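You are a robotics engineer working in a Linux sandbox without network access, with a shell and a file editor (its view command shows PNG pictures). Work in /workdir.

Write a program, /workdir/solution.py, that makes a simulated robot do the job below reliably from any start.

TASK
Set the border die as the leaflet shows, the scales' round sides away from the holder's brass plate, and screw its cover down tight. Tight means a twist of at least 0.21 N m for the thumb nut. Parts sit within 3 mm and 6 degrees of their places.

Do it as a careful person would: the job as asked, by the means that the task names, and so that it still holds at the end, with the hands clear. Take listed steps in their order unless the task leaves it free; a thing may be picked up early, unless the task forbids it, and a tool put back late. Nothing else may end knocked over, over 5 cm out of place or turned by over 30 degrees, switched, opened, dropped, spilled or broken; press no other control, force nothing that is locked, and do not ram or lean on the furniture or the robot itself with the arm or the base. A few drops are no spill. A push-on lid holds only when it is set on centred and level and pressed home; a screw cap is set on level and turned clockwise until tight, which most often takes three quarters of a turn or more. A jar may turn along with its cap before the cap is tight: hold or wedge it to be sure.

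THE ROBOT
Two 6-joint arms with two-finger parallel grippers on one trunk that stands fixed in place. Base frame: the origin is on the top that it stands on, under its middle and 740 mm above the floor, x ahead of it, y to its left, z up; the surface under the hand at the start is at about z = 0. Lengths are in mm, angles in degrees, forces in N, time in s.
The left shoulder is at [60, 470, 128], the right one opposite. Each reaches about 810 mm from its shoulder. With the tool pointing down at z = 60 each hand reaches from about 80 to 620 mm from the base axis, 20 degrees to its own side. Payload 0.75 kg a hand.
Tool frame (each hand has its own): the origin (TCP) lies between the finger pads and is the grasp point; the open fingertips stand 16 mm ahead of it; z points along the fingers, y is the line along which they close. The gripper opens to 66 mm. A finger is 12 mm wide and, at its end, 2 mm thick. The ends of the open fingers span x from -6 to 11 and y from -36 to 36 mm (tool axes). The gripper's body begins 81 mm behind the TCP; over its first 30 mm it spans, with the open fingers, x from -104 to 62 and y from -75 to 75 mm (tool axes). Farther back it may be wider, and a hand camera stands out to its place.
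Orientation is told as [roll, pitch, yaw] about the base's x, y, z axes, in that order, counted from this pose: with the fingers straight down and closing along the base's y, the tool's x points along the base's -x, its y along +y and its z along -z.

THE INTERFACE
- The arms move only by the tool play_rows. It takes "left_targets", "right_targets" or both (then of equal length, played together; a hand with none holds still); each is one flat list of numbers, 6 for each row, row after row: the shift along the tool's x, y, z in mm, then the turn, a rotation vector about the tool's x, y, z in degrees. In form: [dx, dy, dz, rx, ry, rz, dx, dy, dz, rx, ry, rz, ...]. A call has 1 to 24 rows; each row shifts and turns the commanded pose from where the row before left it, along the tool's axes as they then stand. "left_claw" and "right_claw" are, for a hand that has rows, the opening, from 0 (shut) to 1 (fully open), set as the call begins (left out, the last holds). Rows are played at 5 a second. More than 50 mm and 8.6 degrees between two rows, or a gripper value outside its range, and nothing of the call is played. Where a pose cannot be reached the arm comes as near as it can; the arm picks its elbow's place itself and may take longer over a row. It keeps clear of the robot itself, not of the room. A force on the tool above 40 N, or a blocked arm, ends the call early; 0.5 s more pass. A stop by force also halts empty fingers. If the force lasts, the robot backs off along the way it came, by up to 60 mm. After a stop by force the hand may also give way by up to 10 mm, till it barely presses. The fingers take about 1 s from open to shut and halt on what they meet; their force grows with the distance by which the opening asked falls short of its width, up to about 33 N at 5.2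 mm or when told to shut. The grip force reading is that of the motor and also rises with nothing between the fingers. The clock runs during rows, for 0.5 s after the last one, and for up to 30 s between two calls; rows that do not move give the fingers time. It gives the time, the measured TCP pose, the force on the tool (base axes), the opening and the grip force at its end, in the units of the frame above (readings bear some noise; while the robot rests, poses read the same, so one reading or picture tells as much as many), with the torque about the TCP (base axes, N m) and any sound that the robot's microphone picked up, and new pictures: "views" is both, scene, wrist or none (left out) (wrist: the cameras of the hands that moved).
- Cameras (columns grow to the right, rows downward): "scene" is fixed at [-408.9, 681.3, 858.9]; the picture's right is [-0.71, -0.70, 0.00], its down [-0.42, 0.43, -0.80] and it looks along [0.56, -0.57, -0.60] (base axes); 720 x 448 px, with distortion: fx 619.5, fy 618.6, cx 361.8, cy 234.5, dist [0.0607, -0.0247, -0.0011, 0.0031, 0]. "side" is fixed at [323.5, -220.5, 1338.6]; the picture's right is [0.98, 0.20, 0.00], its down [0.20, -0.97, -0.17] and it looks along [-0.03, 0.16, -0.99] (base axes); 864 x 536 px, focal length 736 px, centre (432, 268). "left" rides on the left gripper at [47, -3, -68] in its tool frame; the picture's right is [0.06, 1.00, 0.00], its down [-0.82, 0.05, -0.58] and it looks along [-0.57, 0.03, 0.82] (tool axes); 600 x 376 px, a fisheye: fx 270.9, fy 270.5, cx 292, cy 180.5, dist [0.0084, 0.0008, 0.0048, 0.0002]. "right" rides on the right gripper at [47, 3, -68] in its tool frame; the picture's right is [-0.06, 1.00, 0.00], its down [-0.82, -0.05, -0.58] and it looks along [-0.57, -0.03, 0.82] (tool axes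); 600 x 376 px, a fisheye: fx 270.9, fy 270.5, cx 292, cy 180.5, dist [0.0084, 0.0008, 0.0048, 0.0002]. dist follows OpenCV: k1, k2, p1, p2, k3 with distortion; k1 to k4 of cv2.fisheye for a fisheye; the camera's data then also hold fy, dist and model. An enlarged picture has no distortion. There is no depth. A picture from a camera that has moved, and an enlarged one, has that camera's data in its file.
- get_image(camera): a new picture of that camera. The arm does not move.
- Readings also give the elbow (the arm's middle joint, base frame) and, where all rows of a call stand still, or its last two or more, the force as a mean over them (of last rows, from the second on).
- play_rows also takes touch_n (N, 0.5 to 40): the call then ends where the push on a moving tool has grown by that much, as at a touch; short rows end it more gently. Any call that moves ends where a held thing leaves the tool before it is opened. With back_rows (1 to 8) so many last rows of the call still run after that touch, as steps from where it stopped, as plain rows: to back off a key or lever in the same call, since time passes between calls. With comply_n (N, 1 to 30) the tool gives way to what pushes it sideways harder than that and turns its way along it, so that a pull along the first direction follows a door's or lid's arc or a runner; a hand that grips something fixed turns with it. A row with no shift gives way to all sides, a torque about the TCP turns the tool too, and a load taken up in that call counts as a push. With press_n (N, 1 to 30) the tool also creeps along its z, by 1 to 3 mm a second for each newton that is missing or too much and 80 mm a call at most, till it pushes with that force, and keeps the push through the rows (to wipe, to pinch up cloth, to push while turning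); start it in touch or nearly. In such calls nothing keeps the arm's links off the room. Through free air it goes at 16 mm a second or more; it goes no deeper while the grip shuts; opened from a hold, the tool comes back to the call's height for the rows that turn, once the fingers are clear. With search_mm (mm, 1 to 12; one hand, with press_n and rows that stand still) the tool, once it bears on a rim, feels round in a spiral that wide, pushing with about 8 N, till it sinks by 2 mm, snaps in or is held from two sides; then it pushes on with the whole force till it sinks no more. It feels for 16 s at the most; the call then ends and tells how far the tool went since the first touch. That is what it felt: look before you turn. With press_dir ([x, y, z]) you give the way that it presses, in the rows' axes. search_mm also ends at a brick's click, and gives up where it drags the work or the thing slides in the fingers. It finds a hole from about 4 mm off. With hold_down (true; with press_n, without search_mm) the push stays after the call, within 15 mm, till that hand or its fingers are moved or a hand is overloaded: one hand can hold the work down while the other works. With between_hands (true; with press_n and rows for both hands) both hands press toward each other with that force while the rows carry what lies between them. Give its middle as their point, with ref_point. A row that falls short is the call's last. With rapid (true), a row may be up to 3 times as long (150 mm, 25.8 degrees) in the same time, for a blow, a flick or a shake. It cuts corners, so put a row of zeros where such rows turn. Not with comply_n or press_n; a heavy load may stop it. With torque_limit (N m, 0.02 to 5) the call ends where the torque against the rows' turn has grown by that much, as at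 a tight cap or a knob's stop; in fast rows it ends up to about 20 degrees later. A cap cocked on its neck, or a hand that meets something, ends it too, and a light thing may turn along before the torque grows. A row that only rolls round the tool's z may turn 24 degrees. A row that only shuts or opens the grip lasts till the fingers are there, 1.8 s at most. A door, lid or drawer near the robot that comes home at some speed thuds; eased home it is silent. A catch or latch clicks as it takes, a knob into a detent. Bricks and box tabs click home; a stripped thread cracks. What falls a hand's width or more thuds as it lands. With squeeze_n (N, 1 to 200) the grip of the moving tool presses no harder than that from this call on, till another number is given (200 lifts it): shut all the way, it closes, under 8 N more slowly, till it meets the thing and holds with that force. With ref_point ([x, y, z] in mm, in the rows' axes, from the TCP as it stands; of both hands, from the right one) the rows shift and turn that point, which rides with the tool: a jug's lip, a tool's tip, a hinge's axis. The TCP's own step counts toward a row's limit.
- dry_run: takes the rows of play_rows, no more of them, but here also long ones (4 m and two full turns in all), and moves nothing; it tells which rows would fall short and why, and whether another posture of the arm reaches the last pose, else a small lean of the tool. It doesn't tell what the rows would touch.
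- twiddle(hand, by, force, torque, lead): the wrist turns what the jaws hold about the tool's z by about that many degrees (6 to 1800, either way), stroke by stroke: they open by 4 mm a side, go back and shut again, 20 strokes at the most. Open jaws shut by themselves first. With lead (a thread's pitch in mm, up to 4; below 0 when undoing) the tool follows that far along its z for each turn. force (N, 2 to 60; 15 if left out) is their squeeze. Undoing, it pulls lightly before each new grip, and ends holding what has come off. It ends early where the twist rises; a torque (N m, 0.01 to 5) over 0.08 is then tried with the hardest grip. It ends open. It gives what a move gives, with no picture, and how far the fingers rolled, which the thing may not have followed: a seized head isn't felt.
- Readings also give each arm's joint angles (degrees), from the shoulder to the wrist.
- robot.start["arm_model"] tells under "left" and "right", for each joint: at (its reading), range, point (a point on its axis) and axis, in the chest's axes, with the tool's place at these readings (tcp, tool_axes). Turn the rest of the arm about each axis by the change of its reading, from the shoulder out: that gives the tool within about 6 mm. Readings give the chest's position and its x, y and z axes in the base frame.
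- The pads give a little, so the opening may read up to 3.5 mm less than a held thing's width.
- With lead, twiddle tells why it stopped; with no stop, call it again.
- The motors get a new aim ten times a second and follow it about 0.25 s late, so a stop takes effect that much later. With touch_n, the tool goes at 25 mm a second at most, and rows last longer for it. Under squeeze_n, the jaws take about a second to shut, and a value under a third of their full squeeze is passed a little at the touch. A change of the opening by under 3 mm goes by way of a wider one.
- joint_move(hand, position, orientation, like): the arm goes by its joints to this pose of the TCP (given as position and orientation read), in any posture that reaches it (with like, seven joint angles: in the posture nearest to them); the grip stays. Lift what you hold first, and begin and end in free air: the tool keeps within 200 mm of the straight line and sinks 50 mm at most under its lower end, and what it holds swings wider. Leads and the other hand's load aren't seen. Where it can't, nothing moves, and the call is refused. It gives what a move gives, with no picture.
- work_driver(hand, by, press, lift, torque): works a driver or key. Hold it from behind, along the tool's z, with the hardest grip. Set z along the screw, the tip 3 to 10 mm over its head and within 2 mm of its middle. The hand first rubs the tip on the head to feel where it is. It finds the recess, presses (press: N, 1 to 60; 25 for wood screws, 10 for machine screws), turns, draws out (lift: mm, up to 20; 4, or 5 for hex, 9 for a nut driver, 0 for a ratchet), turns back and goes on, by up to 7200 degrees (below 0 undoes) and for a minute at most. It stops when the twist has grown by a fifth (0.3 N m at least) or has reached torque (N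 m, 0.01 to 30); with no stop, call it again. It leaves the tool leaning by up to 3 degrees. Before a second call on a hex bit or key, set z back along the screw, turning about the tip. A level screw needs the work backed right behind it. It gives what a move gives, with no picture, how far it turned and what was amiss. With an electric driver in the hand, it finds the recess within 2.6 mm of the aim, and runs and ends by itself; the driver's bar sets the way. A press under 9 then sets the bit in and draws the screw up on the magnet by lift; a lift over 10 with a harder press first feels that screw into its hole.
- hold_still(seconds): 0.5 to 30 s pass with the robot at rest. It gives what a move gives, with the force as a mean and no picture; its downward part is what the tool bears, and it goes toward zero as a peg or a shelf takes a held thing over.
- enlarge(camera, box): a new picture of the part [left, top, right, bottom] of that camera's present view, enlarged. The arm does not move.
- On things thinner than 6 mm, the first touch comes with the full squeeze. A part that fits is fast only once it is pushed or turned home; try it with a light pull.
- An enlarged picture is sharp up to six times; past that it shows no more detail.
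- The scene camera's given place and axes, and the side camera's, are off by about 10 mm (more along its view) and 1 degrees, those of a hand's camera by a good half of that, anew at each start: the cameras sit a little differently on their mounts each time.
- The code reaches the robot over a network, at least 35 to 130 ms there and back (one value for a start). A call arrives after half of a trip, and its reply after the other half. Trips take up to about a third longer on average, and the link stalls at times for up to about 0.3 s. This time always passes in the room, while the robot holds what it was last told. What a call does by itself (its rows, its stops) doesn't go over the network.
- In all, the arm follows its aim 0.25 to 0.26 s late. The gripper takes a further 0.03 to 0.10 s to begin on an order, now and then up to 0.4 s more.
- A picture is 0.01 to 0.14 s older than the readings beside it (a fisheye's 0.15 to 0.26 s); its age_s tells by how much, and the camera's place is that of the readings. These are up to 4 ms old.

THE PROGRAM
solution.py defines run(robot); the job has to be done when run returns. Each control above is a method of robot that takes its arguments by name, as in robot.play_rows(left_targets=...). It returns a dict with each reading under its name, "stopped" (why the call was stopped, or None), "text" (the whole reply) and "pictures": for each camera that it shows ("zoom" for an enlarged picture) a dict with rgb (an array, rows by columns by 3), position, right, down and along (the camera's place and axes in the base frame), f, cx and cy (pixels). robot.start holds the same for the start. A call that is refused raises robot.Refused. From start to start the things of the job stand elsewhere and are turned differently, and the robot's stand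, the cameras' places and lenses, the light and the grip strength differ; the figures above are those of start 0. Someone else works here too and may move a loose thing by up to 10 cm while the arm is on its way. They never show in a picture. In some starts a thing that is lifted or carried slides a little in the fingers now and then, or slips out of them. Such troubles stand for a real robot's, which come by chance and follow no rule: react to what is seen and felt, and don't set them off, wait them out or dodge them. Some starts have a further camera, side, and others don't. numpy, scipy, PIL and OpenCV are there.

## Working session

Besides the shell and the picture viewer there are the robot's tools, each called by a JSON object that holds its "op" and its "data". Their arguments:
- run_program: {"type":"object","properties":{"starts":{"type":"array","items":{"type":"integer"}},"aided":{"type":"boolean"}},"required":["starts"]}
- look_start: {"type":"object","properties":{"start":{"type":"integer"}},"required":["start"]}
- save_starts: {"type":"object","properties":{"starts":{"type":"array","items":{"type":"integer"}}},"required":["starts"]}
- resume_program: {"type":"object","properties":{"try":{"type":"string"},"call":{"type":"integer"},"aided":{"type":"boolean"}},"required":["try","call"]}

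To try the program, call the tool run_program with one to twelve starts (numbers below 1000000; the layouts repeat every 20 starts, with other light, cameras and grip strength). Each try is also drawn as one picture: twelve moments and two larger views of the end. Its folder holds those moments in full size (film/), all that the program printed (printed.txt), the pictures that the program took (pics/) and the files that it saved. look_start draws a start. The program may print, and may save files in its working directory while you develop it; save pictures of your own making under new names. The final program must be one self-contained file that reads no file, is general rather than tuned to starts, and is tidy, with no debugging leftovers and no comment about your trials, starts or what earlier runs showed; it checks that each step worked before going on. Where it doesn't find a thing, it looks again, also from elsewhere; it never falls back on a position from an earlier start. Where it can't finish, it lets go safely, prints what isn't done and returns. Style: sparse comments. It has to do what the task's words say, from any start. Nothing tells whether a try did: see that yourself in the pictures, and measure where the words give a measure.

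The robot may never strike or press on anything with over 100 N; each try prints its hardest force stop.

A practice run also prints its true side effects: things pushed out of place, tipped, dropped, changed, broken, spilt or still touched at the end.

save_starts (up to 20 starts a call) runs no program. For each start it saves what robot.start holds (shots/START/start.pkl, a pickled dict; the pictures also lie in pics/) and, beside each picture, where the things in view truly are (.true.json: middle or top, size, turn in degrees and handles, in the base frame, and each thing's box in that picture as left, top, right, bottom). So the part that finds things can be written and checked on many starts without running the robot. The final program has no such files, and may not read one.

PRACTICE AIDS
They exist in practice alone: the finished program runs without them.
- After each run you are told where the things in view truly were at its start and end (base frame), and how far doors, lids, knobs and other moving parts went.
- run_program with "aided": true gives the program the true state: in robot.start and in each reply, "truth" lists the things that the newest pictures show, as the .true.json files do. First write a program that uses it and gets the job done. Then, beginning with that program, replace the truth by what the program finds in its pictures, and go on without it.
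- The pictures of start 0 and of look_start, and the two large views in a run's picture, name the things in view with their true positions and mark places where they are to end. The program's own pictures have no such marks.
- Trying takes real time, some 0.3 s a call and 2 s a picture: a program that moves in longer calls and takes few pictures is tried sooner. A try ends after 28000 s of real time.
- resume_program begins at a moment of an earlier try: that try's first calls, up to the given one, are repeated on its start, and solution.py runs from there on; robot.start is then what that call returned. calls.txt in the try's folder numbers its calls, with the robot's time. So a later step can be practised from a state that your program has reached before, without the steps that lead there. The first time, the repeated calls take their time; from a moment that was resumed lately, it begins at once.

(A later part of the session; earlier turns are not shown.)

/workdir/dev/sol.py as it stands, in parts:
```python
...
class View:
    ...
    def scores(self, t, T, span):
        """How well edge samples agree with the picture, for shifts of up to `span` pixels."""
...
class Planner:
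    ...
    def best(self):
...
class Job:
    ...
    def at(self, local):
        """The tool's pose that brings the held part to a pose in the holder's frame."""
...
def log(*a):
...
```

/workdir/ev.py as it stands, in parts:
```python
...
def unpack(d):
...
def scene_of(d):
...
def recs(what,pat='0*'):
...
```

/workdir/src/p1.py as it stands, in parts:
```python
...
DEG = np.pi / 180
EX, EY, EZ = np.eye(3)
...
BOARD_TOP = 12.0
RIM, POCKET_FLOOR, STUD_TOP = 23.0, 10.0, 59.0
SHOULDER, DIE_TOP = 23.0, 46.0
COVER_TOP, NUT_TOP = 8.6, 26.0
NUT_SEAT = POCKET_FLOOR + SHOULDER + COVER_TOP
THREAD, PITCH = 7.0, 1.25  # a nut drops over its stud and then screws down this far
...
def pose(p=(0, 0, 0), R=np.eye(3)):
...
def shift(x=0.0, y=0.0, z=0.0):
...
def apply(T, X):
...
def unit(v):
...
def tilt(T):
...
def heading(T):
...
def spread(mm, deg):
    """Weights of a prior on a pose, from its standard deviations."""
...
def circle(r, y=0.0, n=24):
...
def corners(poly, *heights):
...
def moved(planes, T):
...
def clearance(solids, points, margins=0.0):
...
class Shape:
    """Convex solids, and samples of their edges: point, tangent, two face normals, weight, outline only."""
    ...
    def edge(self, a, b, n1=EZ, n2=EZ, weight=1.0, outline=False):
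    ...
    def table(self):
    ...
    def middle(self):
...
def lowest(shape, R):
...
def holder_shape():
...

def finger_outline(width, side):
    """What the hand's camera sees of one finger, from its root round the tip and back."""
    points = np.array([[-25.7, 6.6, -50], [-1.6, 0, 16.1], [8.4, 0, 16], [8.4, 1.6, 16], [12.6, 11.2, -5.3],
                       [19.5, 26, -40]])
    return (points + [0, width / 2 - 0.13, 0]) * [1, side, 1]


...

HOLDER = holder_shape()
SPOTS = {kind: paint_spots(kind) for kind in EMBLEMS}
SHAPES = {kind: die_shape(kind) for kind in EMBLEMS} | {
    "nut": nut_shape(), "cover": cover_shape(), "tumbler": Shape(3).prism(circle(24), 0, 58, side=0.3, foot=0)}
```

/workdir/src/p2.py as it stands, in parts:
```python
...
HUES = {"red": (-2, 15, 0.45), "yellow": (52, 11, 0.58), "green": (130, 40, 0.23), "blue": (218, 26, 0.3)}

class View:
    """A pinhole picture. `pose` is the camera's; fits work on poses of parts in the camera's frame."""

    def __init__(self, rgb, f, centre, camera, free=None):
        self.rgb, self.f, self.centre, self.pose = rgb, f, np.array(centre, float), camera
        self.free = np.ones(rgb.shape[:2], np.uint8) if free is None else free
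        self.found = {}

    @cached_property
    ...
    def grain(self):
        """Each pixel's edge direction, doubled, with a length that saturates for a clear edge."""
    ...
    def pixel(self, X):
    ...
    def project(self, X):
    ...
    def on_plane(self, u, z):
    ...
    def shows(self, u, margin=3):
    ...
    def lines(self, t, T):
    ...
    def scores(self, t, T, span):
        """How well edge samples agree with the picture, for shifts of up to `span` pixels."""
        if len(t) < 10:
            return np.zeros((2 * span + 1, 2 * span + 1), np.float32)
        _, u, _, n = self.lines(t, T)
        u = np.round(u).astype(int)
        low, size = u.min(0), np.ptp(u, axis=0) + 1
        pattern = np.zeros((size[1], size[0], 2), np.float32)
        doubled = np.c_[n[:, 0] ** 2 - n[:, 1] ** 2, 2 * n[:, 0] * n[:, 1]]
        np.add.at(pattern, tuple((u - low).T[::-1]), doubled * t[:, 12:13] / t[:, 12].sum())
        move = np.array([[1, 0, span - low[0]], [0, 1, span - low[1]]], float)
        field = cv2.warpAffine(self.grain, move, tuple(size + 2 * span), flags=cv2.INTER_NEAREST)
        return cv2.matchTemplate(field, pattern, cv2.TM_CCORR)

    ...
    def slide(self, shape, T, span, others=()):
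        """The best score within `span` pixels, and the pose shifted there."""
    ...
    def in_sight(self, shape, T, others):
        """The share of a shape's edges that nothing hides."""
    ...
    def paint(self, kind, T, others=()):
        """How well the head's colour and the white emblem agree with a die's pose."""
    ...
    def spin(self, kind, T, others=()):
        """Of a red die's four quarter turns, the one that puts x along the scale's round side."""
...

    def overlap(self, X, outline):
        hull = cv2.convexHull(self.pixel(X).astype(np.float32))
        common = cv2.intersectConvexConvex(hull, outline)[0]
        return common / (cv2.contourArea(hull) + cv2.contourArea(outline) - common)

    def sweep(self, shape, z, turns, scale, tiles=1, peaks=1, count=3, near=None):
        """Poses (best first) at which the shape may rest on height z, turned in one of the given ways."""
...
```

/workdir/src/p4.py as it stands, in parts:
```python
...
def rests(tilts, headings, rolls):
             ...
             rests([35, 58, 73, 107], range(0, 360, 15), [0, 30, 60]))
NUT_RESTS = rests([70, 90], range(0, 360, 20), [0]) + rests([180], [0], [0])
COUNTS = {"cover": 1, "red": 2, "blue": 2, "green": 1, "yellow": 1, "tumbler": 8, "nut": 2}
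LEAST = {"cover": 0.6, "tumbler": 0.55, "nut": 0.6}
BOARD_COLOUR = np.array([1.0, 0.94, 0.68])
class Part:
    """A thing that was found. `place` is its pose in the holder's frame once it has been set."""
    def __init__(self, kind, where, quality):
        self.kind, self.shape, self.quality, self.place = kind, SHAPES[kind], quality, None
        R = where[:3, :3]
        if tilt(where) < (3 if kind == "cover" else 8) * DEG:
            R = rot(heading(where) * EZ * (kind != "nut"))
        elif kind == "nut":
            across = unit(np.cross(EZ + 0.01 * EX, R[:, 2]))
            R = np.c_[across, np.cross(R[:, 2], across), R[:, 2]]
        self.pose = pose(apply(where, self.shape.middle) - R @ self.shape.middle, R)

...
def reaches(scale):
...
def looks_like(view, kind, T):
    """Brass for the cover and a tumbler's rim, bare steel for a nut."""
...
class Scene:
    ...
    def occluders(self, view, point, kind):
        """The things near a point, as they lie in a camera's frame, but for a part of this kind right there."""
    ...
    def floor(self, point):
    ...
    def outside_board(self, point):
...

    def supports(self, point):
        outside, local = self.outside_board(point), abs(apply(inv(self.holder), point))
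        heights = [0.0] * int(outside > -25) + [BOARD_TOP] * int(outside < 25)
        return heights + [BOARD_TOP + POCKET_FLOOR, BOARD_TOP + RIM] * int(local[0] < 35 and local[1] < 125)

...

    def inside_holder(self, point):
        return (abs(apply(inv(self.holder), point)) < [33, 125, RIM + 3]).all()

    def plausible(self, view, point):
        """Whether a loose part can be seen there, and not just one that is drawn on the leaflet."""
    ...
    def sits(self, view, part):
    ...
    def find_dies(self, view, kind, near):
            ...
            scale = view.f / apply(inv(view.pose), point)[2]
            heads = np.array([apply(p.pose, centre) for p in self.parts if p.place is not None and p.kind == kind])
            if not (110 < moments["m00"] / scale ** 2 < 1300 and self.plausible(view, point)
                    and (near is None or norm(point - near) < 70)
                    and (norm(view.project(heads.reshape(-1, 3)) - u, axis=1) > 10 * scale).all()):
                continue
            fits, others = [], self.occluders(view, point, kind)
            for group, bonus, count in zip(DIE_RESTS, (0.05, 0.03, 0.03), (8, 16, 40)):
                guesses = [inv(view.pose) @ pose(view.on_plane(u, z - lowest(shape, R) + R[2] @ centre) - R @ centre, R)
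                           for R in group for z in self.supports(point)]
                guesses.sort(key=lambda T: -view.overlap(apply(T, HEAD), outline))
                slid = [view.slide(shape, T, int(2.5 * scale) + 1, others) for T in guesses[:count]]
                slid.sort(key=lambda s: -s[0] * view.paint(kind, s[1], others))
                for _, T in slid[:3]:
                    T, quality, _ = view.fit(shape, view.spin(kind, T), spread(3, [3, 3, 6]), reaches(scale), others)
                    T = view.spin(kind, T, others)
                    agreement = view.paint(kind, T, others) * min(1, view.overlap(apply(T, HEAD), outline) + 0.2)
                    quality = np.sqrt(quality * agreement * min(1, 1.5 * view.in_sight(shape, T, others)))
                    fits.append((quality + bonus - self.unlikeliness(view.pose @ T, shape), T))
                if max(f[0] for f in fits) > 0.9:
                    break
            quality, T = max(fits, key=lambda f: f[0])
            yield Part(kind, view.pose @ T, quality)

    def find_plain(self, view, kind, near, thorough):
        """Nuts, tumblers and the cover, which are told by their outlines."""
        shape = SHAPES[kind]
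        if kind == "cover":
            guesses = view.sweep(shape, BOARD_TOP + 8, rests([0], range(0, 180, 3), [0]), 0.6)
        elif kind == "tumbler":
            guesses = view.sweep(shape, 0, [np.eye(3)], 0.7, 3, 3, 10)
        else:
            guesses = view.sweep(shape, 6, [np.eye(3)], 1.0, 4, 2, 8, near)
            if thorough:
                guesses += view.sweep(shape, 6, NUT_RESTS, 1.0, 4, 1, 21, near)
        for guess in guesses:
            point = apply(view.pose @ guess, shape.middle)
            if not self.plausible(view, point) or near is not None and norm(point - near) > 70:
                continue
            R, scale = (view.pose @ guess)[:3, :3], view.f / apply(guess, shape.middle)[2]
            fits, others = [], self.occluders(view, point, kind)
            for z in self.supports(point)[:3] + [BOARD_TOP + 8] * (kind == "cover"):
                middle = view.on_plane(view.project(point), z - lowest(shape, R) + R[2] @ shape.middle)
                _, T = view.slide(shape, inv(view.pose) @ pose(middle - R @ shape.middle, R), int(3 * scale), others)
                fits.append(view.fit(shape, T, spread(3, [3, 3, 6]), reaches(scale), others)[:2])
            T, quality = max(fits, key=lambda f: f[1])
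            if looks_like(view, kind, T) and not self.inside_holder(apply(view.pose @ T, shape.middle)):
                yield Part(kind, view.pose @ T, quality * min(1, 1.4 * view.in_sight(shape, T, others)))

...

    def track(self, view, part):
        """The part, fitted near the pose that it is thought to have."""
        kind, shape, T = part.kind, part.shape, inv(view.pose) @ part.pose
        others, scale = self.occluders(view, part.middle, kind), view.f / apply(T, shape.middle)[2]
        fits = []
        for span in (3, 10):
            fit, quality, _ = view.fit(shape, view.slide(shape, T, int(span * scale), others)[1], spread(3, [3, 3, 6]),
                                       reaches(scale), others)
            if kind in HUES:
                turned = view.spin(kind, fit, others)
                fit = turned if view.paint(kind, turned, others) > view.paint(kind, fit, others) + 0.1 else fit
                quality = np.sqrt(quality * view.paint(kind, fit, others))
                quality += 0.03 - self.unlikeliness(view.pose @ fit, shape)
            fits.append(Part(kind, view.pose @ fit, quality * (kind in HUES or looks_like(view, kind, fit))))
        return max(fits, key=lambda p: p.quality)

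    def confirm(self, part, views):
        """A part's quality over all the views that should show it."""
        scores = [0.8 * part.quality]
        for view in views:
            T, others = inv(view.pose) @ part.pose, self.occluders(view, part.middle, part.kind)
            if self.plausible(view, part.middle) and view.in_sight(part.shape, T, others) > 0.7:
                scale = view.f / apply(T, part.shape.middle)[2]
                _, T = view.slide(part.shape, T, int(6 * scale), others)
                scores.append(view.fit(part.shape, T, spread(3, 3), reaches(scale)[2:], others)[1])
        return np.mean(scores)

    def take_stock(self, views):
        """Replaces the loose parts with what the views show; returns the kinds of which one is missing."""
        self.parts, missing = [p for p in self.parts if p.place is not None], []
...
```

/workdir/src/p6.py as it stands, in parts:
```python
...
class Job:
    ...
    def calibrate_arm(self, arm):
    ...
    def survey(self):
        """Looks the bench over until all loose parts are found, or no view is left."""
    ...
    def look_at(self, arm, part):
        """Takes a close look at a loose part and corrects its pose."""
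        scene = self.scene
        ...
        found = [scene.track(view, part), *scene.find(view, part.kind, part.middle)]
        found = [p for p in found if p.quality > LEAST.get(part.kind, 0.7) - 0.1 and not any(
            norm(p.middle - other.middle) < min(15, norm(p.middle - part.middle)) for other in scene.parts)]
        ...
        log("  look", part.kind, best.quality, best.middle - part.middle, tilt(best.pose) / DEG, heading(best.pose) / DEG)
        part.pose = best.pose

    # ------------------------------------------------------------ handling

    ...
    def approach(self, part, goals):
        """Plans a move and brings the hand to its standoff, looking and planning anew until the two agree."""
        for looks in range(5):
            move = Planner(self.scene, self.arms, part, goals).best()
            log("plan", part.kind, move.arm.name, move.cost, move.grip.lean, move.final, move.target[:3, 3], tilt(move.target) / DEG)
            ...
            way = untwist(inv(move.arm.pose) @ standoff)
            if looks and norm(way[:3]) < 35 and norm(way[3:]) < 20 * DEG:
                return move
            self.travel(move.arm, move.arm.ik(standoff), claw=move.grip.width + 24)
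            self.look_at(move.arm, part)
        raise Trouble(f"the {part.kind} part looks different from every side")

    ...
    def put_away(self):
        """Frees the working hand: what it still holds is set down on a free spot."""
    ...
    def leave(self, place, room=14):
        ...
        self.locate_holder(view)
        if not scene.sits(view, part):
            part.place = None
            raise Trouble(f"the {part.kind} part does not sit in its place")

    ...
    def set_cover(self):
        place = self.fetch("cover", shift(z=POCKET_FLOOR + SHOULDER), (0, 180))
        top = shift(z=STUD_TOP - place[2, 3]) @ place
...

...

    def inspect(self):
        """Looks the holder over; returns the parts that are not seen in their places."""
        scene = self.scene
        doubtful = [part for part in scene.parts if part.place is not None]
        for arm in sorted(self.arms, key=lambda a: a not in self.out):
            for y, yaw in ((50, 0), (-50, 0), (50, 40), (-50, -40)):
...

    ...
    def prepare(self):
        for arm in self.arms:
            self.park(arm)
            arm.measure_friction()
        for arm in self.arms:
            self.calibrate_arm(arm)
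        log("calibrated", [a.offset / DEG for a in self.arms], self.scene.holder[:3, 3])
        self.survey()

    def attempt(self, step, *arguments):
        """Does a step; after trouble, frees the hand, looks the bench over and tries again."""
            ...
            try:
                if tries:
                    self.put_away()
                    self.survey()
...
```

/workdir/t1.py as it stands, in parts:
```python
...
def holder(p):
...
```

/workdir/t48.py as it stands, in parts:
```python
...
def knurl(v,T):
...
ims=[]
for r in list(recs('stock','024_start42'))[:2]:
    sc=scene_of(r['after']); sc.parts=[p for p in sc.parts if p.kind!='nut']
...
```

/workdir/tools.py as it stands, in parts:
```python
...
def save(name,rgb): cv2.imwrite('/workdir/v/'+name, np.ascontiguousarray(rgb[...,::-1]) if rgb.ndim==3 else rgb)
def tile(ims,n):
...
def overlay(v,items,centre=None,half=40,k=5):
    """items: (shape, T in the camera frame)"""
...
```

View /workdir/v/s.png

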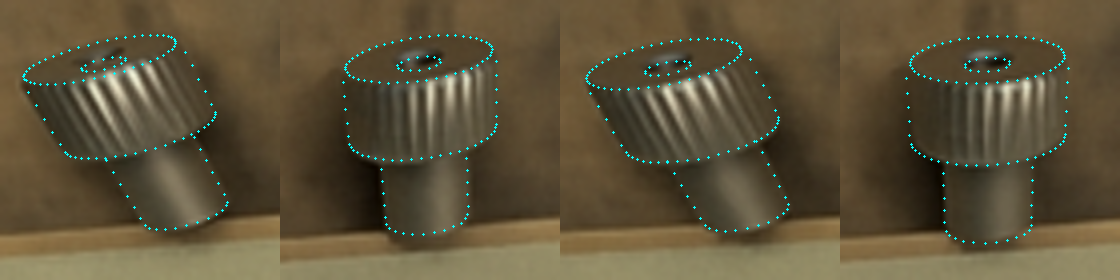

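```bash
cd /workdir; cp -r src src_024b; python3 - <<'E'
import re
p='src/p1.py'; s=open(p).read()
s=s.replace('''def finger_outline(width, side):''','''def knurl_shape():
    s = Shape(2.5)
    for x, y in circle(1, 0, 36):
        s.edge([14.8 * x, 14.8 * y, 16], [14.8 * x, 14.8 * y, 24], [x, y, 0])
    return s


def finger_outline(width, side):''')
s=s.replace('HOLDER = holder_shape()','HOLDER, KNURL = holder_shape(), knurl_shape()')
open(p,'w').write(s)

p='src/p2.py'; s=open(p).read()
s=s.replace('''    def overlap(self, X, outline):''','''    def knurl(self, T):
        """How well the picture's grain runs along the ribs of a nut at a pose."""
        t = KNURL.table
        _, u, _, n = self.lines(t, T)
        weight = ((unit(inv(T)[:3, 3] - t[:, :3]) * t[:, 6:9]).sum(1) - 0.25).clip(0) * self.shows(u)
        x, y = np.round(u[weight > 0]).astype(int).T
        return weight[weight > 0] @ (self.grain[y, x] * doubled(n[weight > 0])).sum(1) / (weight.sum() + 1)

    def clutter(self, point):
        """How many edges there are round a point; on a patterned surface any outline seems to fit."""
        u = self.pixel(point + corners(np.r_[circle(24, 0, 40), circle(28, 0, 40)], 0))
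        x, y = np.round(u[self.shows(u)]).astype(int).T
        return norm(self.grain[y, x], axis=1).sum() / (len(x) + 1)

    def resting(self, shape, R, z, centre, u):
        """The pose of a shape that rests on height z, turned by R, with its point `centre` seen at pixel u."""
        return inv(self.pose) @ pose(self.on_plane(u, z - lowest(shape, R) + R[2] @ centre) - R @ centre, R)

    def overlap(self, X, outline):''')
s=s.replace('''        doubled = np.c_[n[:, 0] ** 2 - n[:, 1] ** 2, 2 * n[:, 0] * n[:, 1]]
        np.add.at(pattern, tuple((u - low).T[::-1]), doubled * t''','''        np.add.at(pattern, tuple((u - low).T[::-1]), doubled(n) * t''')
s=s.replace('''class View:''','''def doubled(n):
    return np.c_[n[:, 0] ** 2 - n[:, 1] ** 2, 2 * n[:, 0] * n[:, 1]]


class View:''')
open(p,'w').write(s)

p='src/p4.py'; s=open(p).read()
s=s.replace('NUT_RESTS = rests([70, 90], range(0, 360, 20), [0]) + rests([180], [0], [0])','NUT_RESTS = rests([70], range(0, 360, 15), [0]) + rests([90], range(0, 360, 30), [0]) + rests([180], [0], [0])')
a=s.index('    def supports(self'); b=s.index('    def inside_holder')
s=s[:a]+'''    def supports(self, point, margin=25):
        """The heights on which a part may rest near a point."""
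        outside, local = self.outside_board(point), abs(apply(inv(self.holder), point))
        heights = [0.0] * int(outside > -margin) + [BOARD_TOP] * int(outside < margin)
        return np.array(heights + [BOARD_TOP + POCKET_FLOOR, BOARD_TOP + RIM] * int(local[0] < 35 and local[1] < 125))

    def unlikeliness(self, kind, T):
        """A penalty for a die or nut that seems to float, or to lie askew with nothing to lean on."""
        if kind in ("cover", "tumbler"):
            return 0.0
        points = apply(T, SHAPES[kind].table[:, :3])
        bottom = points[points[:, 2] < points[:, 2].min() + 1.5].mean(0)
        afloat = 0.05 * (abs(self.supports(bottom, 6) - bottom[2]).min() > 7.5)
        if abs(tilt(T) / DEG - np.array([0, 70, 180] if kind == "nut" else [0, 90])).min() < 7:
            return afloat
        points = points[points[:, 2] > bottom[2] + 5] + (self.floor(bottom) - bottom[2]) * EZ
        propped = clearance([*self.fixed, *(moved(planes, self.holder) for planes in HOLDER.solids)], points) < 3
        return afloat + (0.03 if propped else 0.15)

'''+s[b:]
s=s.replace('''                guesses = [inv(view.pose) @ pose(view.on_plane(u, z - lowest(shape, R) + R[2] @ centre) - R @ centre, R)
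                           for R in group for z in self.supports(point)]''','''                guesses = [view.resting(shape, R, z, centre, u) for R in group for z in self.supports(point)]''')
s=s.replace('self.unlikeliness(view.pose @ T, shape)','self.unlikeliness(kind, view.pose @ T)')
a=s.index('    def find_plain(self'); b=s.index('    def track(self')
s=s[:a]+'''    def rate(self, view, kind, T, quality, others):
        """A part that is told by its outline, with the fit's quality weighed against all else that is known."""
        point = apply(T, SHAPES[kind].middle)
        quality *= looks_like(view, kind, T) and not self.inside_holder(apply(view.pose, point))
        quality *= min(1, 1.4 * view.in_sight(SHAPES[kind], T, others))
        if kind == "nut" and tilt(view.pose @ T) > 30 * DEG:
            quality -= 1.5 * max(0, view.clutter(point) - 0.38)
            quality -= max(0, 0.2 - view.knurl(T)) * (tilt(view.pose @ T) < 150 * DEG)
        return Part(kind, view.pose @ T, quality - self.unlikeliness(kind, view.pose @ T))

    def find_plain(self, view, kind, near):
        """The cover, tumblers and standing nuts."""
        shape = SHAPES[kind]
        if kind == "cover":
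            guesses = view.sweep(shape, BOARD_TOP + 8, rests([0], range(0, 180, 3), [0]), 0.6)
        elif kind == "tumbler":
            guesses = view.sweep(shape, 0, [np.eye(3)], 0.7, 3, 3, 10)
        else:
            guesses = view.sweep(shape, 6, [np.eye(3)], 1.0, 4, 2, 8, near)
        for guess in guesses:
            point = apply(view.pose @ guess, shape.middle)
            if not self.plausible(view, point) or near is not None and norm(point - near) > 70:
                continue
            R, scale = (view.pose @ guess)[:3, :3], view.f / apply(guess, shape.middle)[2]
            fits, others = [], self.occluders(view, point, kind)
            for z in [*self.supports(point)[:3]] + [BOARD_TOP + 8] * (kind == "cover"):
                _, T = view.slide(shape, view.resting(shape, R, z, shape.middle, view.project(point)), int(3 * scale),
                                  others)
                T, quality, _ = view.fit(shape, T, spread(3, [3, 3, 6]), reaches(scale), others)
                fits.append(self.rate(view, kind, T, quality, others))
            yield max(fits, key=lambda p: p.quality)

    def find_fallen_nuts(self, view, near):
        shape, points = SHAPES["nut"], [] if near is None else [near]
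        for guess in view.sweep(shape, 6, NUT_RESTS, 1.0, 4, 1, 30, near):
            point = apply(view.pose @ guess, shape.middle)
            if (self.plausible(view, point) and (near is None or norm(point - near) < 70)
                    and all(norm(point - other) > 14 for other in points) and looks_like(view, "nut", guess)
                    and view.clutter(apply(guess, shape.middle)) < 0.5):
                points.append(point)
        for point in points:
            u, scale = view.project(point), view.f / apply(inv(view.pose), point)[2]
            fits, others = [], self.occluders(view, point, "nut")
            slid = [view.slide(shape, view.resting(shape, R, z, shape.middle, u), int(14 * scale), others)
                    for R in NUT_RESTS for z in self.supports(point)[:3]]
            for _, T in sorted(slid, key=lambda s: -s[0] - 0.3 * view.knurl(s[1]))[:10]:
                T, quality, _ = view.fit(shape, T, spread(3, [3, 3, 6]), reaches(scale), others)
                fits.append(self.rate(view, "nut", T, quality, others))
            yield max(fits, key=lambda p: p.quality)

    def find(self, view, kind, near=None, thorough=True):
        found = list(self.find_dies(view, kind, near) if kind in HUES else self.find_plain(view, kind, near))
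        if kind == "nut" and thorough and not (near is not None and any(p.quality > 0.82 for p in found)):
            found += self.find_fallen_nuts(view, near)
        return found

'''+s[b:]
s=s.replace('''            if kind in HUES:
                turned = view.spin(kind, fit, others)
                fit = turned if view.paint(kind, turned, others) > view.paint(kind, fit, others) + 0.1 else fit
                quality = np.sqrt(quality * view.paint(kind, fit, others))
                quality += 0.03 - self.unlikeliness(view.pose @ fit, shape)
            fits.append(Part(kind, view.pose @ fit, quality * (kind in HUES or looks_like(view, kind, fit))))''','''            if kind in HUES:
                turned = view.spin(kind, fit, others)
                fit = turned if view.paint(kind, turned, others) > view.paint(kind, fit, others) + 0.1 else fit
                quality = np.sqrt(quality * view.paint(kind, fit, others))
                fits.append(Part(kind, view.pose @ fit, quality + 0.03 - self.unlikeliness(kind, view.pose @ fit)))
            else:
                fits.append(self.rate(view, kind, fit, quality, others))''')
open(p,'w').write(s)
E
./build.sh; time python3 t46.py '024*'
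```

```text
024/40:58 n=8 14s cover 0.87 die 0.93 nut 0.79 tumb 4  ['BAD green q0.93 [ 463. -207.   16.] d4 tilt 73/60'] 
024/41:58 n=8 16s cover 0.90 die 0.94 nut 0.86 tumb 3   
024/41:235 n=8 11s cover 0.91 die 0.99 nut 0.85 tumb 3   
024/42:58 n=8 13s cover 0.83 die 0.95 nut 0.61 tumb 3  ['BAD nut q0.61 [289. 335.  14.] d233 tilt 0/0'] [('thumb', [186.0, -296.0, 14.0], 71)]
024/42:138 n=8 44s cover 0.82 die 0.95 nut 0.72 tumb 3  ['BAD red q0.96 [442. 109.  24.] d11 tilt 0/0'] 
024/43:58 n=8 14s cover 0.85 die 0.93 nut 0.82 tumb 2   
024/43:129 n=8 14s cover 0.85 die 0.94 nut 0.83 tumb 2   
024/45:58 n=8 13s cover 0.88 die 0.97 nut 0.85 tumb 1   
024/45:247 n=8 10s cover 0.89 die 1.00 nut 0.85 tumb 2   
024/46:58 n=8 13s cover 0.87 die 0.96 nut 0.81 tumb 2  ['BAD tumbler q0.66 [ 234. -323.   31.] d13 tilt 0/0'] 
024/46:85 n=8 14s cover 0.87 die 0.96 nut 0.82 tumb 2  ['BAD tumbler q0.62 [ 234. -323.   30.] d13 tilt 0/0'] 
024/47:58 n=8 12s cover 0.86 die 0.91 nut 0.82 tumb 2   
024/48:58 n=8 12s cover 0.86 die 0.95 nut 0.80 tumb 4   
024/49:58 n=8 13s cover 0.89 die 0.90 nut 0.79 tumb 2   
024/50:58 n=8 12s cover 0.84 die 0.90 nut 0.85 tumb 3   
024/50:124 n=8 13s cover 0.84 die 0.88 nut 0.85 tumb 3 ['green']  [('green', [380.0, -292.0, 10.0], 90)]
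024/51:58 n=8 12s cover 0.88 die 0.95 nut 0.85 tumb 4   
024/52:58 n=8 13s cover 0.86 die 0.94 nut 0.77 tumb 3   
024/52:187 n=8 13s cover 0.86 die 0.95 nut 0.78 tumb 2   
real	2m22.991s
user	4m33.753s
sys	0m1.990s
```

```bash
cd /workdir; cat > t49.py <<'E'
from ev import *
r=list(recs('stock','024_start42'))[0]
sc=scene_of(r['after']); sc.parts=[p for p in sc.parts if p.kind!='nut']; ims=[]
views=[unpack(v) for v in r['views']]
for i,v in enumerate(views):
    for p in sc.find(v,'nut',None,True):
        if p.quality>.45:
            T=inv(v.pose)@p.pose
            print(i,'q%.2f conf %.2f'%(p.quality,sc.confirm(p,views)),p.middle.round(),round(tilt(p.pose)/DEG),'cl %.2f kn %.2f'%(v.clutter(apply(T,p.shape.middle)),v.knurl(T)))
            ims.append(overlay(v,[(p.shape,T)],v.project(p.middle),45,3))
save('s.png',tile(ims[:20],5))
r=list(recs('stock','024_start50'))[1]; print(r['scene']['ghosts'])
E
python3 t49.py
```

```text
0 q0.51 conf 0.38 [301. -17.  43.] 69 cl 0.32 kn 0.17
0 q0.57 conf 0.37 [ 307. -139.   46.] 68 cl 0.28 kn 0.29
0 q0.49 conf 0.53 [297. -87.  39.] 93 cl 0.30 kn 0.10
1 q0.86 conf 0.78 [323. 105.  24.] 0 cl 0.23 kn -0.10
1 q0.54 conf 0.26 [317.  77.  24.] 0 cl 0.27 kn -0.26
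1 q0.52 conf 0.60 [ 246. -354.   25.] 73 cl 0.20 kn 0.04
1 q0.72 conf 0.70 [ 185. -297.   12.] 70 cl 0.32 kn 0.48
1 q0.51 conf 0.49 [ 292. -174.   40.] 71 cl 0.37 kn 0.10
1 q0.51 conf 0.39 [325. 117.  22.] 70 cl 0.20 kn 0.12
2 q0.58 conf 0.35 [ 297. -187.   46.] 68 cl 0.35 kn 0.23
2 q0.58 conf 0.60 [ 248. -419.   13.] 72 cl 0.34 kn 0.03
2 q0.50 conf 0.32 [ 303. -200.   26.] 70 cl 0.25 kn 0.33
2 q0.53 conf 0.43 [ 295. -298.   25.] 70 cl 0.19 kn 0.29
3 q0.49 conf 0.35 [ 426. -334.   31.] 71 cl 0.26 kn 0.14
3 q0.52 conf 0.38 [ 324. -176.   50.] 71 cl 0.34 kn 0.01
4 q0.91 conf 0.79 [322. 105.  24.] 0 cl 0.17 kn 0.00
4 q0.45 conf 0.42 [293. -48.  38.] 92 cl 0.27 kn 0.31
4 q0.52 conf 0.40 [307. -69.  45.] 87 cl 0.34 kn 0.31
4 q0.53 conf 0.47 [322. 106.  26.] 176 cl 0.16 kn 0.00
5 q0.46 conf 0.32 [316.  90.  23.] 0 cl 0.11 kn -0.41
5 q0.47 conf 0.44 [ 121. -145.   13.] 71 cl 0.24 kn -0.01
5 q0.48 conf 0.39 [488.  67.  11.] 72 cl 0.25 kn 0.07
6 q0.70 conf 0.75 [324. 105.  23.] 0 cl 0.18 kn -0.12
6 q0.46 conf 0.45 [231. 420.  17.] 70 cl 0.43 kn 0.35
6 q0.55 conf 0.56 [251. 425.  13.] 70 cl 0.48 kn 0.26
6 q0.48 conf 0.54 [328. 450.  13.] 71 cl 0.40 kn 0.04
7 q0.76 conf 0.77 [323. 104.  26.] 0 cl 0.21 kn -0.08
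7 q0.68 conf 0.61 [289. 335.  14.] 0 cl 0.53 kn 0.25
7 q0.53 conf 0.44 [337. 344.  12.] 0 cl 0.56 kn 0.04
[('green', array([ 375.48, -302.14,    6.95]))]
```

View /workdir/v/s.png

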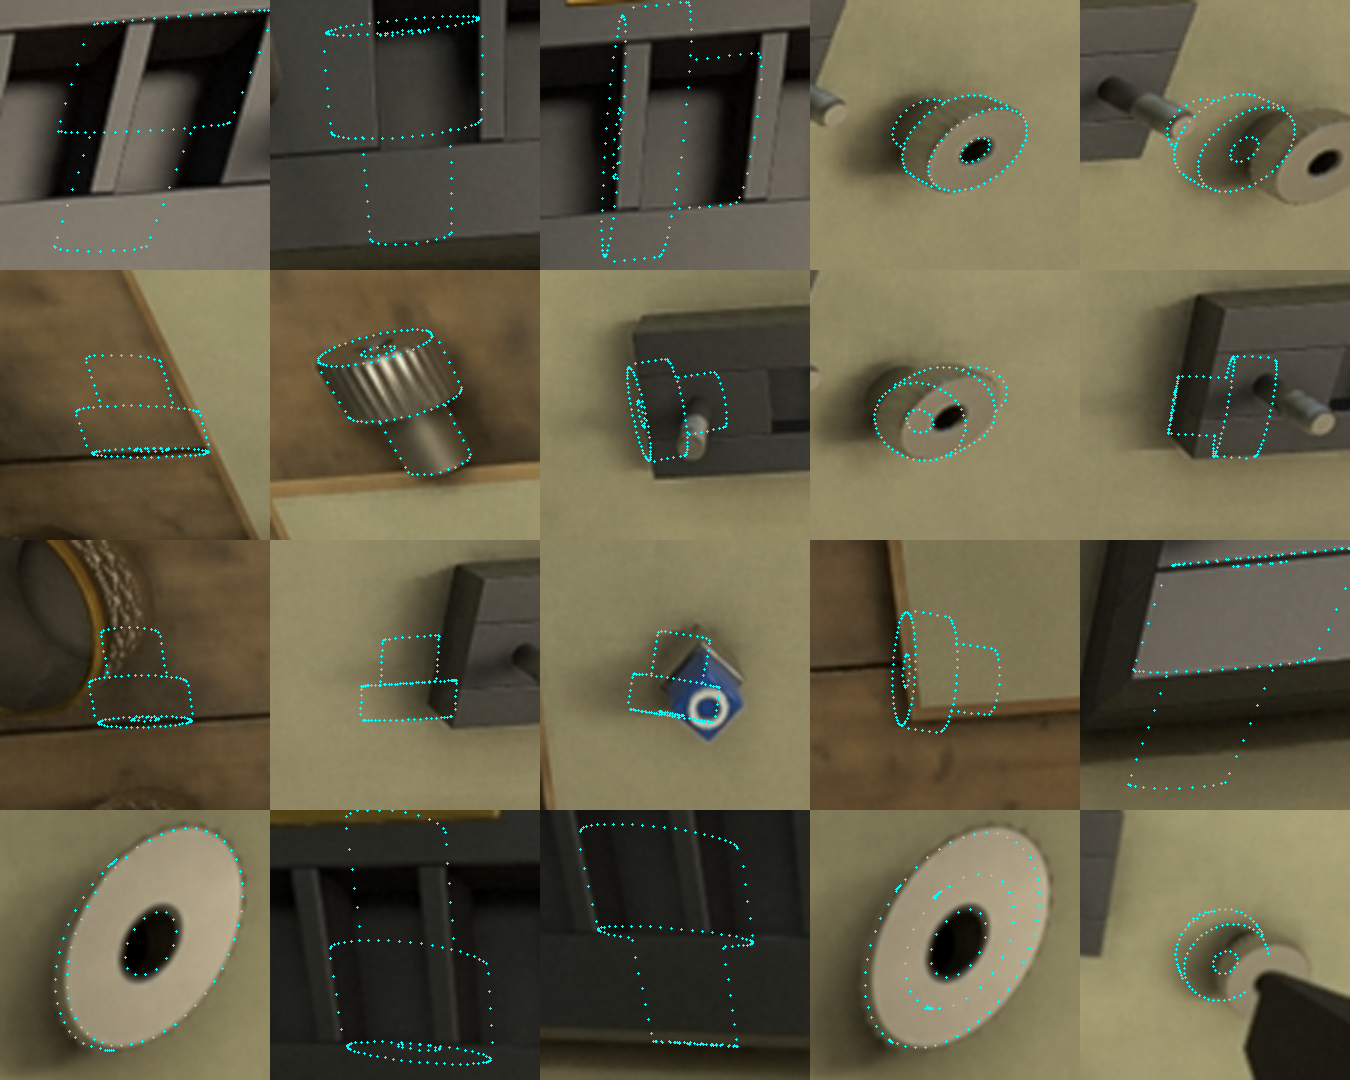

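```bash
cd /workdir; python3 - <<'E'
p='src/p4.py'; s=open(p).read()
s=s.replace('''        if kind == "nut" and tilt(view.pose @ T) > 30 * DEG:
            quality -= 1.5 * max(0, view.clutter(point) - 0.38)
            quality -= max(0, 0.2 - view.knurl(T)) * (tilt(view.pose @ T) < 150 * DEG)
''','''        if kind == "nut":
            quality -= 1.5 * max(0, view.clutter(point) - 0.38)
            quality -= max(0, 0.25 - view.knurl(T)) * (30 < tilt(view.pose @ T) / DEG < 150)
''')
s=s.replace('''                scores.append(view.fit(part.shape, T, spread(3, 3), reaches(scale)[2:], others)[1])
''','''                T, quality, _ = view.fit(part.shape, T, spread(3, 3), reaches(scale)[2:], others)
                scores.append(quality)
''')
s=s.replace('scores = [0.8 * part.quality]','scores = []').replace('''        return np.mean(scores)

    def take''','''        return (np.mean(scores + [0.8 * part.quality]) + part.quality) / 2

    def take''')
a=s.index('    def take_stock(')
s=s[:a]+'''    def add_best(self, views, kind, least, thorough=False):
        """Adds the best sightings of a kind of part, up to the number that there are."""
        if self.lacking(kind) == 0:
            return
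        for view in views:
            if (kind, thorough) not in view.found:
                view.found[kind, thorough] = self.find(view, kind, None, thorough)
        found = [Part(kind, p.pose, p.quality if kind in HUES else self.confirm(p, views))
                 for view in views for p in view.found[kind, thorough] if p.quality > 0.5]
        for part in sorted(found, key=lambda p: -p.quality):
            taken = [p.middle for p in self.parts if p.kind != "cover" or kind == "cover"]
            taken += [point for k, point in self.ghosts if k == kind]
            if self.lacking(kind) and part.quality > least and all(
                    norm(point - part.middle) > (20 if kind in HUES else 26) for point in taken):
                self.parts.append(part)
                log("found", kind, part.quality, part.middle, tilt(part.pose) / DEG, heading(part.pose) / DEG)

    def lacking(self, kind):
        return COUNTS[kind] - sum(p.kind == kind for p in self.parts)

    def take_stock(self, views):
        """Replaces the loose parts with what the views show; returns the kinds of which one is missing."""
        self.parts = [p for p in self.parts if p.place is not None]
        for kind in COUNTS:
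            self.add_best(views, kind, 0.7 if kind == "nut" else LEAST[kind])
        self.add_best(views, "nut", LEAST["nut"], thorough=True)
        return [kind for kind in COUNTS if kind != "tumbler" and self.lacking(kind)]
'''
s=s.replace('LEAST = {"cover": 0.6, "tumbler": 0.55, "nut": 0.6}','LEAST = dict.fromkeys(HUES, 0.7) | {"cover": 0.6, "tumbler": 0.55, "nut": 0.59}  # quality of a sighting')
s=s.replace('''                T, quality, _ = view.fit(part.shape, T, spread(3, 3), reaches(scale)[2:], others)
                scores.append(quality)
''','''                scores.append(view.fit(part.shape, T, spread(3, 3), reaches(scale)[2:], others)[1])
''')
open(p,'w').write(s)
p='src/p6.py'; s=open(p).read()
s=s.replace('LEAST.get(part.kind, 0.7)','LEAST[part.kind]')
open(p,'w').write(s)
E
./build.sh; time python3 t46.py '024*'; python3 t44.py '024*'
```

```text
024/40:58 n=8 14s cover 0.90 die 0.93 nut 0.83 tumb 4  ['BAD green q0.93 [ 463. -207.   16.] d4 tilt 73/60'] 
024/41:58 n=8 15s cover 0.93 die 0.94 nut 0.91 tumb 3   
024/41:235 n=8 10s cover 0.94 die 0.99 nut 0.91 tumb 3   
024/42:58 n=8 44s cover 0.89 die 0.95 nut 0.71 tumb 3   
024/42:138 n=8 46s cover 0.88 die 0.95 nut 0.73 tumb 3  ['BAD red q0.96 [442. 109.  24.] d11 tilt 0/0'] 
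024/43:58 n=8 14s cover 0.90 die 0.93 nut 0.86 tumb 2   
024/43:129 n=8 14s cover 0.90 die 0.94 nut 0.87 tumb 2   
024/45:58 n=8 14s cover 0.92 die 0.97 nut 0.90 tumb 1   
024/45:247 n=8 11s cover 0.93 die 1.00 nut 0.90 tumb 2   
024/46:58 n=8 13s cover 0.91 die 0.96 nut 0.86 tumb 2  ['BAD tumbler q0.64 [ 234. -323.   31.] d13 tilt 0/0'] 
024/46:85 n=8 14s cover 0.91 die 0.96 nut 0.87 tumb 2  ['BAD tumbler q0.56 [ 234. -323.   30.] d13 tilt 0/0'] 
024/47:58 n=8 12s cover 0.91 die 0.91 nut 0.88 tumb 2   
024/48:58 n=8 13s cover 0.91 die 0.95 nut 0.85 tumb 4   
024/49:58 n=8 14s cover 0.91 die 0.90 nut 0.87 tumb 2   
024/50:58 n=8 13s cover 0.89 die 0.90 nut 0.90 tumb 3   
024/50:124 n=8 13s cover 0.89 die 0.88 nut 0.90 tumb 3 ['green']  [('green', [380.0, -292.0, 10.0], 90)]
024/51:58 n=8 13s cover 0.92 die 0.95 nut 0.90 tumb 4   
024/52:58 n=8 13s cover 0.89 die 0.94 nut 0.83 tumb 3   
024/52:187 n=8 13s cover 0.90 die 0.95 nut 0.84 tumb 2   
024/42:106 blue 0.91 track 0.91 [-0.21  0.11  1.09] -0.7 was [-0.85 -0.01  3.58] old [  1.45 -12.74  -0.51]
024/42:260 blue 0.92 track 0.92 [-0.58  0.31  0.28] -0.5 was [-1.1   2.05 -0.82] old [  1.26 -13.83   0.15]
024/43:160 green 0.86 track 0.86 [ 0.88  0.57 -0.39] -2.0 was [ 0.21 -0.5  -1.05] old [-0.36 -1.69  5.01]
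024/43:163 green 0.83 track 0.69 [-0.11 -0.28 -0.62] -1.2 was [ 0.52 -1.12  4.63] old [ 0.09 -1.79  4.18]
024/45:120 blue 0.99 track 0.99 [-2.75 -1.57  1.46] 0.0 was [-3.62  0.5   0.17] old [-2.89 -0.62 -9.08]
024/46:109 blue 0.98 track 0.96 [-0.47  7.    0.46] 0.0 was [0.09 6.54 1.02] old [0. 0. 0.]
024/46:201 blue 0.78 track 0.08 [-14.74  18.45   2.48] -2.4 was [-19.09  26.37   0.71] old [ 17.38 -15.31   1.52]
024/46:293 red 0.98 track 0.96 [ 3.1   7.56 -1.59] 0.0 was [3.68 8.49 0.9 ] old [0. 0. 0.]
024/46:317 cover 0.92 track 0.92 [ 0.56  7.73 -0.11] 0.0 was [ 0.83  7.7  -1.14] old [-0.02  0.05  0.05]
024/46:337 nut 0.86 track 0.86 [-4.06  6.85  0.14] 0.0 was [-3.46  7.7  -0.48] old [-0.05 -0.05  0.24]
024/48:259 nut 0.59 track 0.59 [-1.82  0.31  0.99] 0.0 was [-0.81  0.37  0.25] old [-0.1  -0.01  0.26]
024/50:102 green 0.92 track 0.92 [-2.01  1.62 -1.49] -0.3 was [-0.74  1.58  0.28] old [ -2.51 -11.76  -1.56]
024/50:105 green 0.00 track 0.08 [ -4.52 -10.14  -3.05] 1.6 was [ -4.52 -10.14  -3.05] old None
024/50:174 green 0.91 track 0.91 [-2.14  1.78 -1.34] 0.1 was [-0.41  2.71  0.54] old [ -0.12 -11.99  -2.  ]
024/50:178 green 0.00 track 0.08 [ -2.26 -10.22  -3.34] 1.1 was [ -2.26 -10.22  -3.34] old None
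024/50:247 green 0.91 track 0.91 [-1.88  2.   -1.38] -0.0 was [-1.23  2.87  0.49] old [ -0.11 -14.89  -1.26]
024/50:251 green 0.00 track 0.08 [ -1.99 -12.89  -2.65] -0.1 was [ -1.99 -12.89  -2.65] old None
024/50:320 green 0.90 track 0.90 [-1.92  1.74 -1.28] 0.0 was [-1.05  2.78  0.41] old [ -0.13 -16.36  -1.21]
024/50:324 green 0.00 track 0.28 [ -2.05 -14.62  -2.49] -1.3 was [ -2.05 -14.62  -2.49] old None
024/50:393 green 0.92 track 0.92 [-2.09  2.15 -1.37] -0.2 was [-1.18  2.74  0.79] old [ -0.16 -14.44  -1.48]
024/50:397 green 0.00 track 0.28 [ -2.24 -12.29  -2.86] -0.3 was [ -2.24 -12.29  -2.86] old None
024/50:466 green 0.89 track 0.89 [-1.99  1.89 -1.37] -0.3 was [-1.54  2.7   0.56] old [ -0.13 -14.28  -1.46]
024/50:470 green 0.00 track 0.08 [ -2.12 -12.39  -2.83] -0.4 was [ -2.12 -12.39  -2.83] old None
red 25 [0.91 0.95 0.98] [0.88 0.92 0.95] [-0.55  0.29 -0.24] [2.96 2.36 0.87]
blue 56 [0.78 0.9  0.94] [0.06 0.84 0.93] [-0.24  0.61  0.08] [2.9 3.1 0.9]
green 37 [0.   0.   0.92] [0.08 0.2  0.91] [-0.5  -1.89 -0.89] [2.42 4.73 1.14]
yellow 10 [0.94 0.97 0.98] [0.92 0.92 0.96] [-0.56 -0.14  0.21] [3.11 1.49 0.63]
nut 16 [0.59 0.64 0.75] [0.59 0.64 0.75] [-1.   -0.02  0.61] [3.29 2.52 0.98]
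cover 9 [0.82 0.85 0.92] [0.82 0.82 0.91] [-0.74  0.19 -0.05] [3.02 2.93 0.45]
real	2m40.917s
user	5m10.599s
sys	0m2.152s
```

```bash
cd /workdir; python3 - <<'E'
p='src/p4.py'; s=open(p).read()
a=s.index('    def find_plain(self'); b=s.index('    def find_fallen_nuts')
s=s[:a]+'''    def find_plain(self, view, kind, near):
        """The cover, tumblers and standing nuts."""
        shape = SHAPES[kind]
        if kind == "cover":
            guesses = view.sweep(shape, BOARD_TOP + 8, rests([0], range(0, 180, 3), [0]), 0.6)
            guesses.append(inv(view.pose) @ self.holder @ shift(z=COVER_SEAT + 5))
        elif kind == "tumbler":
            guesses = view.sweep(shape, 0, [np.eye(3)], 0.7, 3, 3, 10)
        else:
            guesses = view.sweep(shape, 6, [np.eye(3)], 1.0, 4, 2, 8, near)
        for guess in guesses:
            point = apply(view.pose @ guess, shape.middle)
            if not self.plausible(view, point) or near is not None and norm(point - near) > 70:
                continue
            R, scale = (view.pose @ guess)[:3, :3], view.f / apply(guess, shape.middle)[2]
            starts = [view.resting(shape, R, z, shape.middle, view.project(point)) for z in self.supports(point)[:3]]
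            fits, others = [], self.occluders(view, point, kind)
            for T in starts + [guess] * (kind == "cover"):
                T, quality, _ = view.fit(shape, view.slide(shape, T, int(3 * scale), others)[1], spread(3, [3, 3, 6]),
                                         reaches(scale), others)
                fits.append(self.rate(view, kind, T, quality, others))
            yield max(fits, key=lambda p: p.quality)

'''+s[b:]
s=s.replace('''not (near is not None and any(p.quality > 0.82 for p in found))''','''(near is None or all(p.quality < 0.75 for p in found))''')
open(p,'w').write(s)
p='src/p1.py'; s=open(p).read()
s=s.replace('NUT_SEAT = POCKET_FLOOR + SHOULDER + COVER_TOP','COVER_SEAT = POCKET_FLOOR + SHOULDER\nNUT_SEAT = COVER_SEAT + COVER_TOP')
open(p,'w').write(s)

p='src/p6.py'; s=open(p).read()
s=s.replace('shift(z=POCKET_FLOOR + SHOULDER)','shift(z=COVER_SEAT)')
s=s.replace('''        """Takes a close look at a loose part and corrects its pose."""''','''        """Takes a close look at a loose part and corrects its pose; returns whether it was about as thought."""''')
s=s.replace('''        part.pose = best.pose

''','''        moved_by, part.pose = norm(best.middle - part.middle), best.pose
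        return moved_by < 9

''')
s=s.replace('''        for looks in range(5):
            move = Planner''','''        sure = False
        for _ in range(6):
            move = Planner''')
s=s.replace("if looks and norm(way[:3]) < 35","if sure and norm(way[:3]) < 35")
s=s.replace("            self.look_at(move.arm, part)\n","            sure = self.look_at(move.arm, part)\n")
s=s.replace('''        if not scene.sits(view, part):
            part.place = None''','''        if not scene.sits(view, part) and self.inspect([part]):
            part.place = None''')
s=s.replace('''    def inspect(self):
        """Looks the holder over; returns the parts that are not seen in their places."""
        scene = self.scene
        doubtful = [part for part in scene.parts if part.place is not None]
''','''    def inspect(self, doubtful=None):
        """Looks the holder over from several sides; returns the parts that are not seen in their places."""
        scene = self.scene
        doubtful = doubtful or [part for part in scene.parts if part.place is not None]
''')
s=s.replace('''        for arm in self.arms:
            self.calibrate_arm(arm)
''','''        for arm in self.arms:
            self.attempt(self.calibrate_arm, arm)
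''').replace('''self.scene.holder[:3, 3])
        self.survey()
''','''self.scene.holder[:3, 3])
        self.attempt(self.survey)
''').replace('''                if tries:
                    self.put_away()''','''                if tries and self.scene.board is not None:
                    self.put_away()''')
open(p,'w').write(s)
E
./build.sh; python3 t46.py '024_start4[05]'; grep -n "cover" src/p4.py | head -20
```

```text
024/40:58 n=8 14s cover 0.90 die 0.93 nut 0.83 tumb 4  ['BAD green q0.93 [ 463. -207.   16.] d4 tilt 73/60'] 
024/45:58 n=8 13s cover 0.92 die 0.97 nut 0.90 tumb 1   
024/45:247 n=8 11s cover 0.93 die 1.00 nut 0.90 tumb 2   
12:COUNTS = {"cover": 1, "red": 2, "blue": 2, "green": 1, "yellow": 1, "tumbler": 8, "nut": 2}
13:LEAST = dict.fromkeys(HUES, 0.7) | {"cover": 0.6, "tumbler": 0.55, "nut": 0.59}  # quality of a sighting
23:        if tilt(where) < (3 if kind == "cover" else 8) * DEG:
44:    """Brass for the cover and a tumbler's rim, bare steel for a nut."""
49:    red, _, blue = view.colour(apply(T, corners(bars, COVER_TOP) if kind == "cover" else corners(circle(23), 58)))
76:                if norm(apply(T, shape.middle) - point) < shape.radius + (170 if kind in ("holder", "cover") else 70)]
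97:        if kind in ("cover", "tumbler"):
235:        """The cover, tumblers and standing nuts."""
237:        if kind == "cover":
251:            for T in starts + [guess] * (kind == "cover"):
319:            taken = [p.middle for p in self.parts if p.kind != "cover" or kind == "cover"]
```

```bash
cd /workdir; cp -r src src_025
```

```text
(no output)
```

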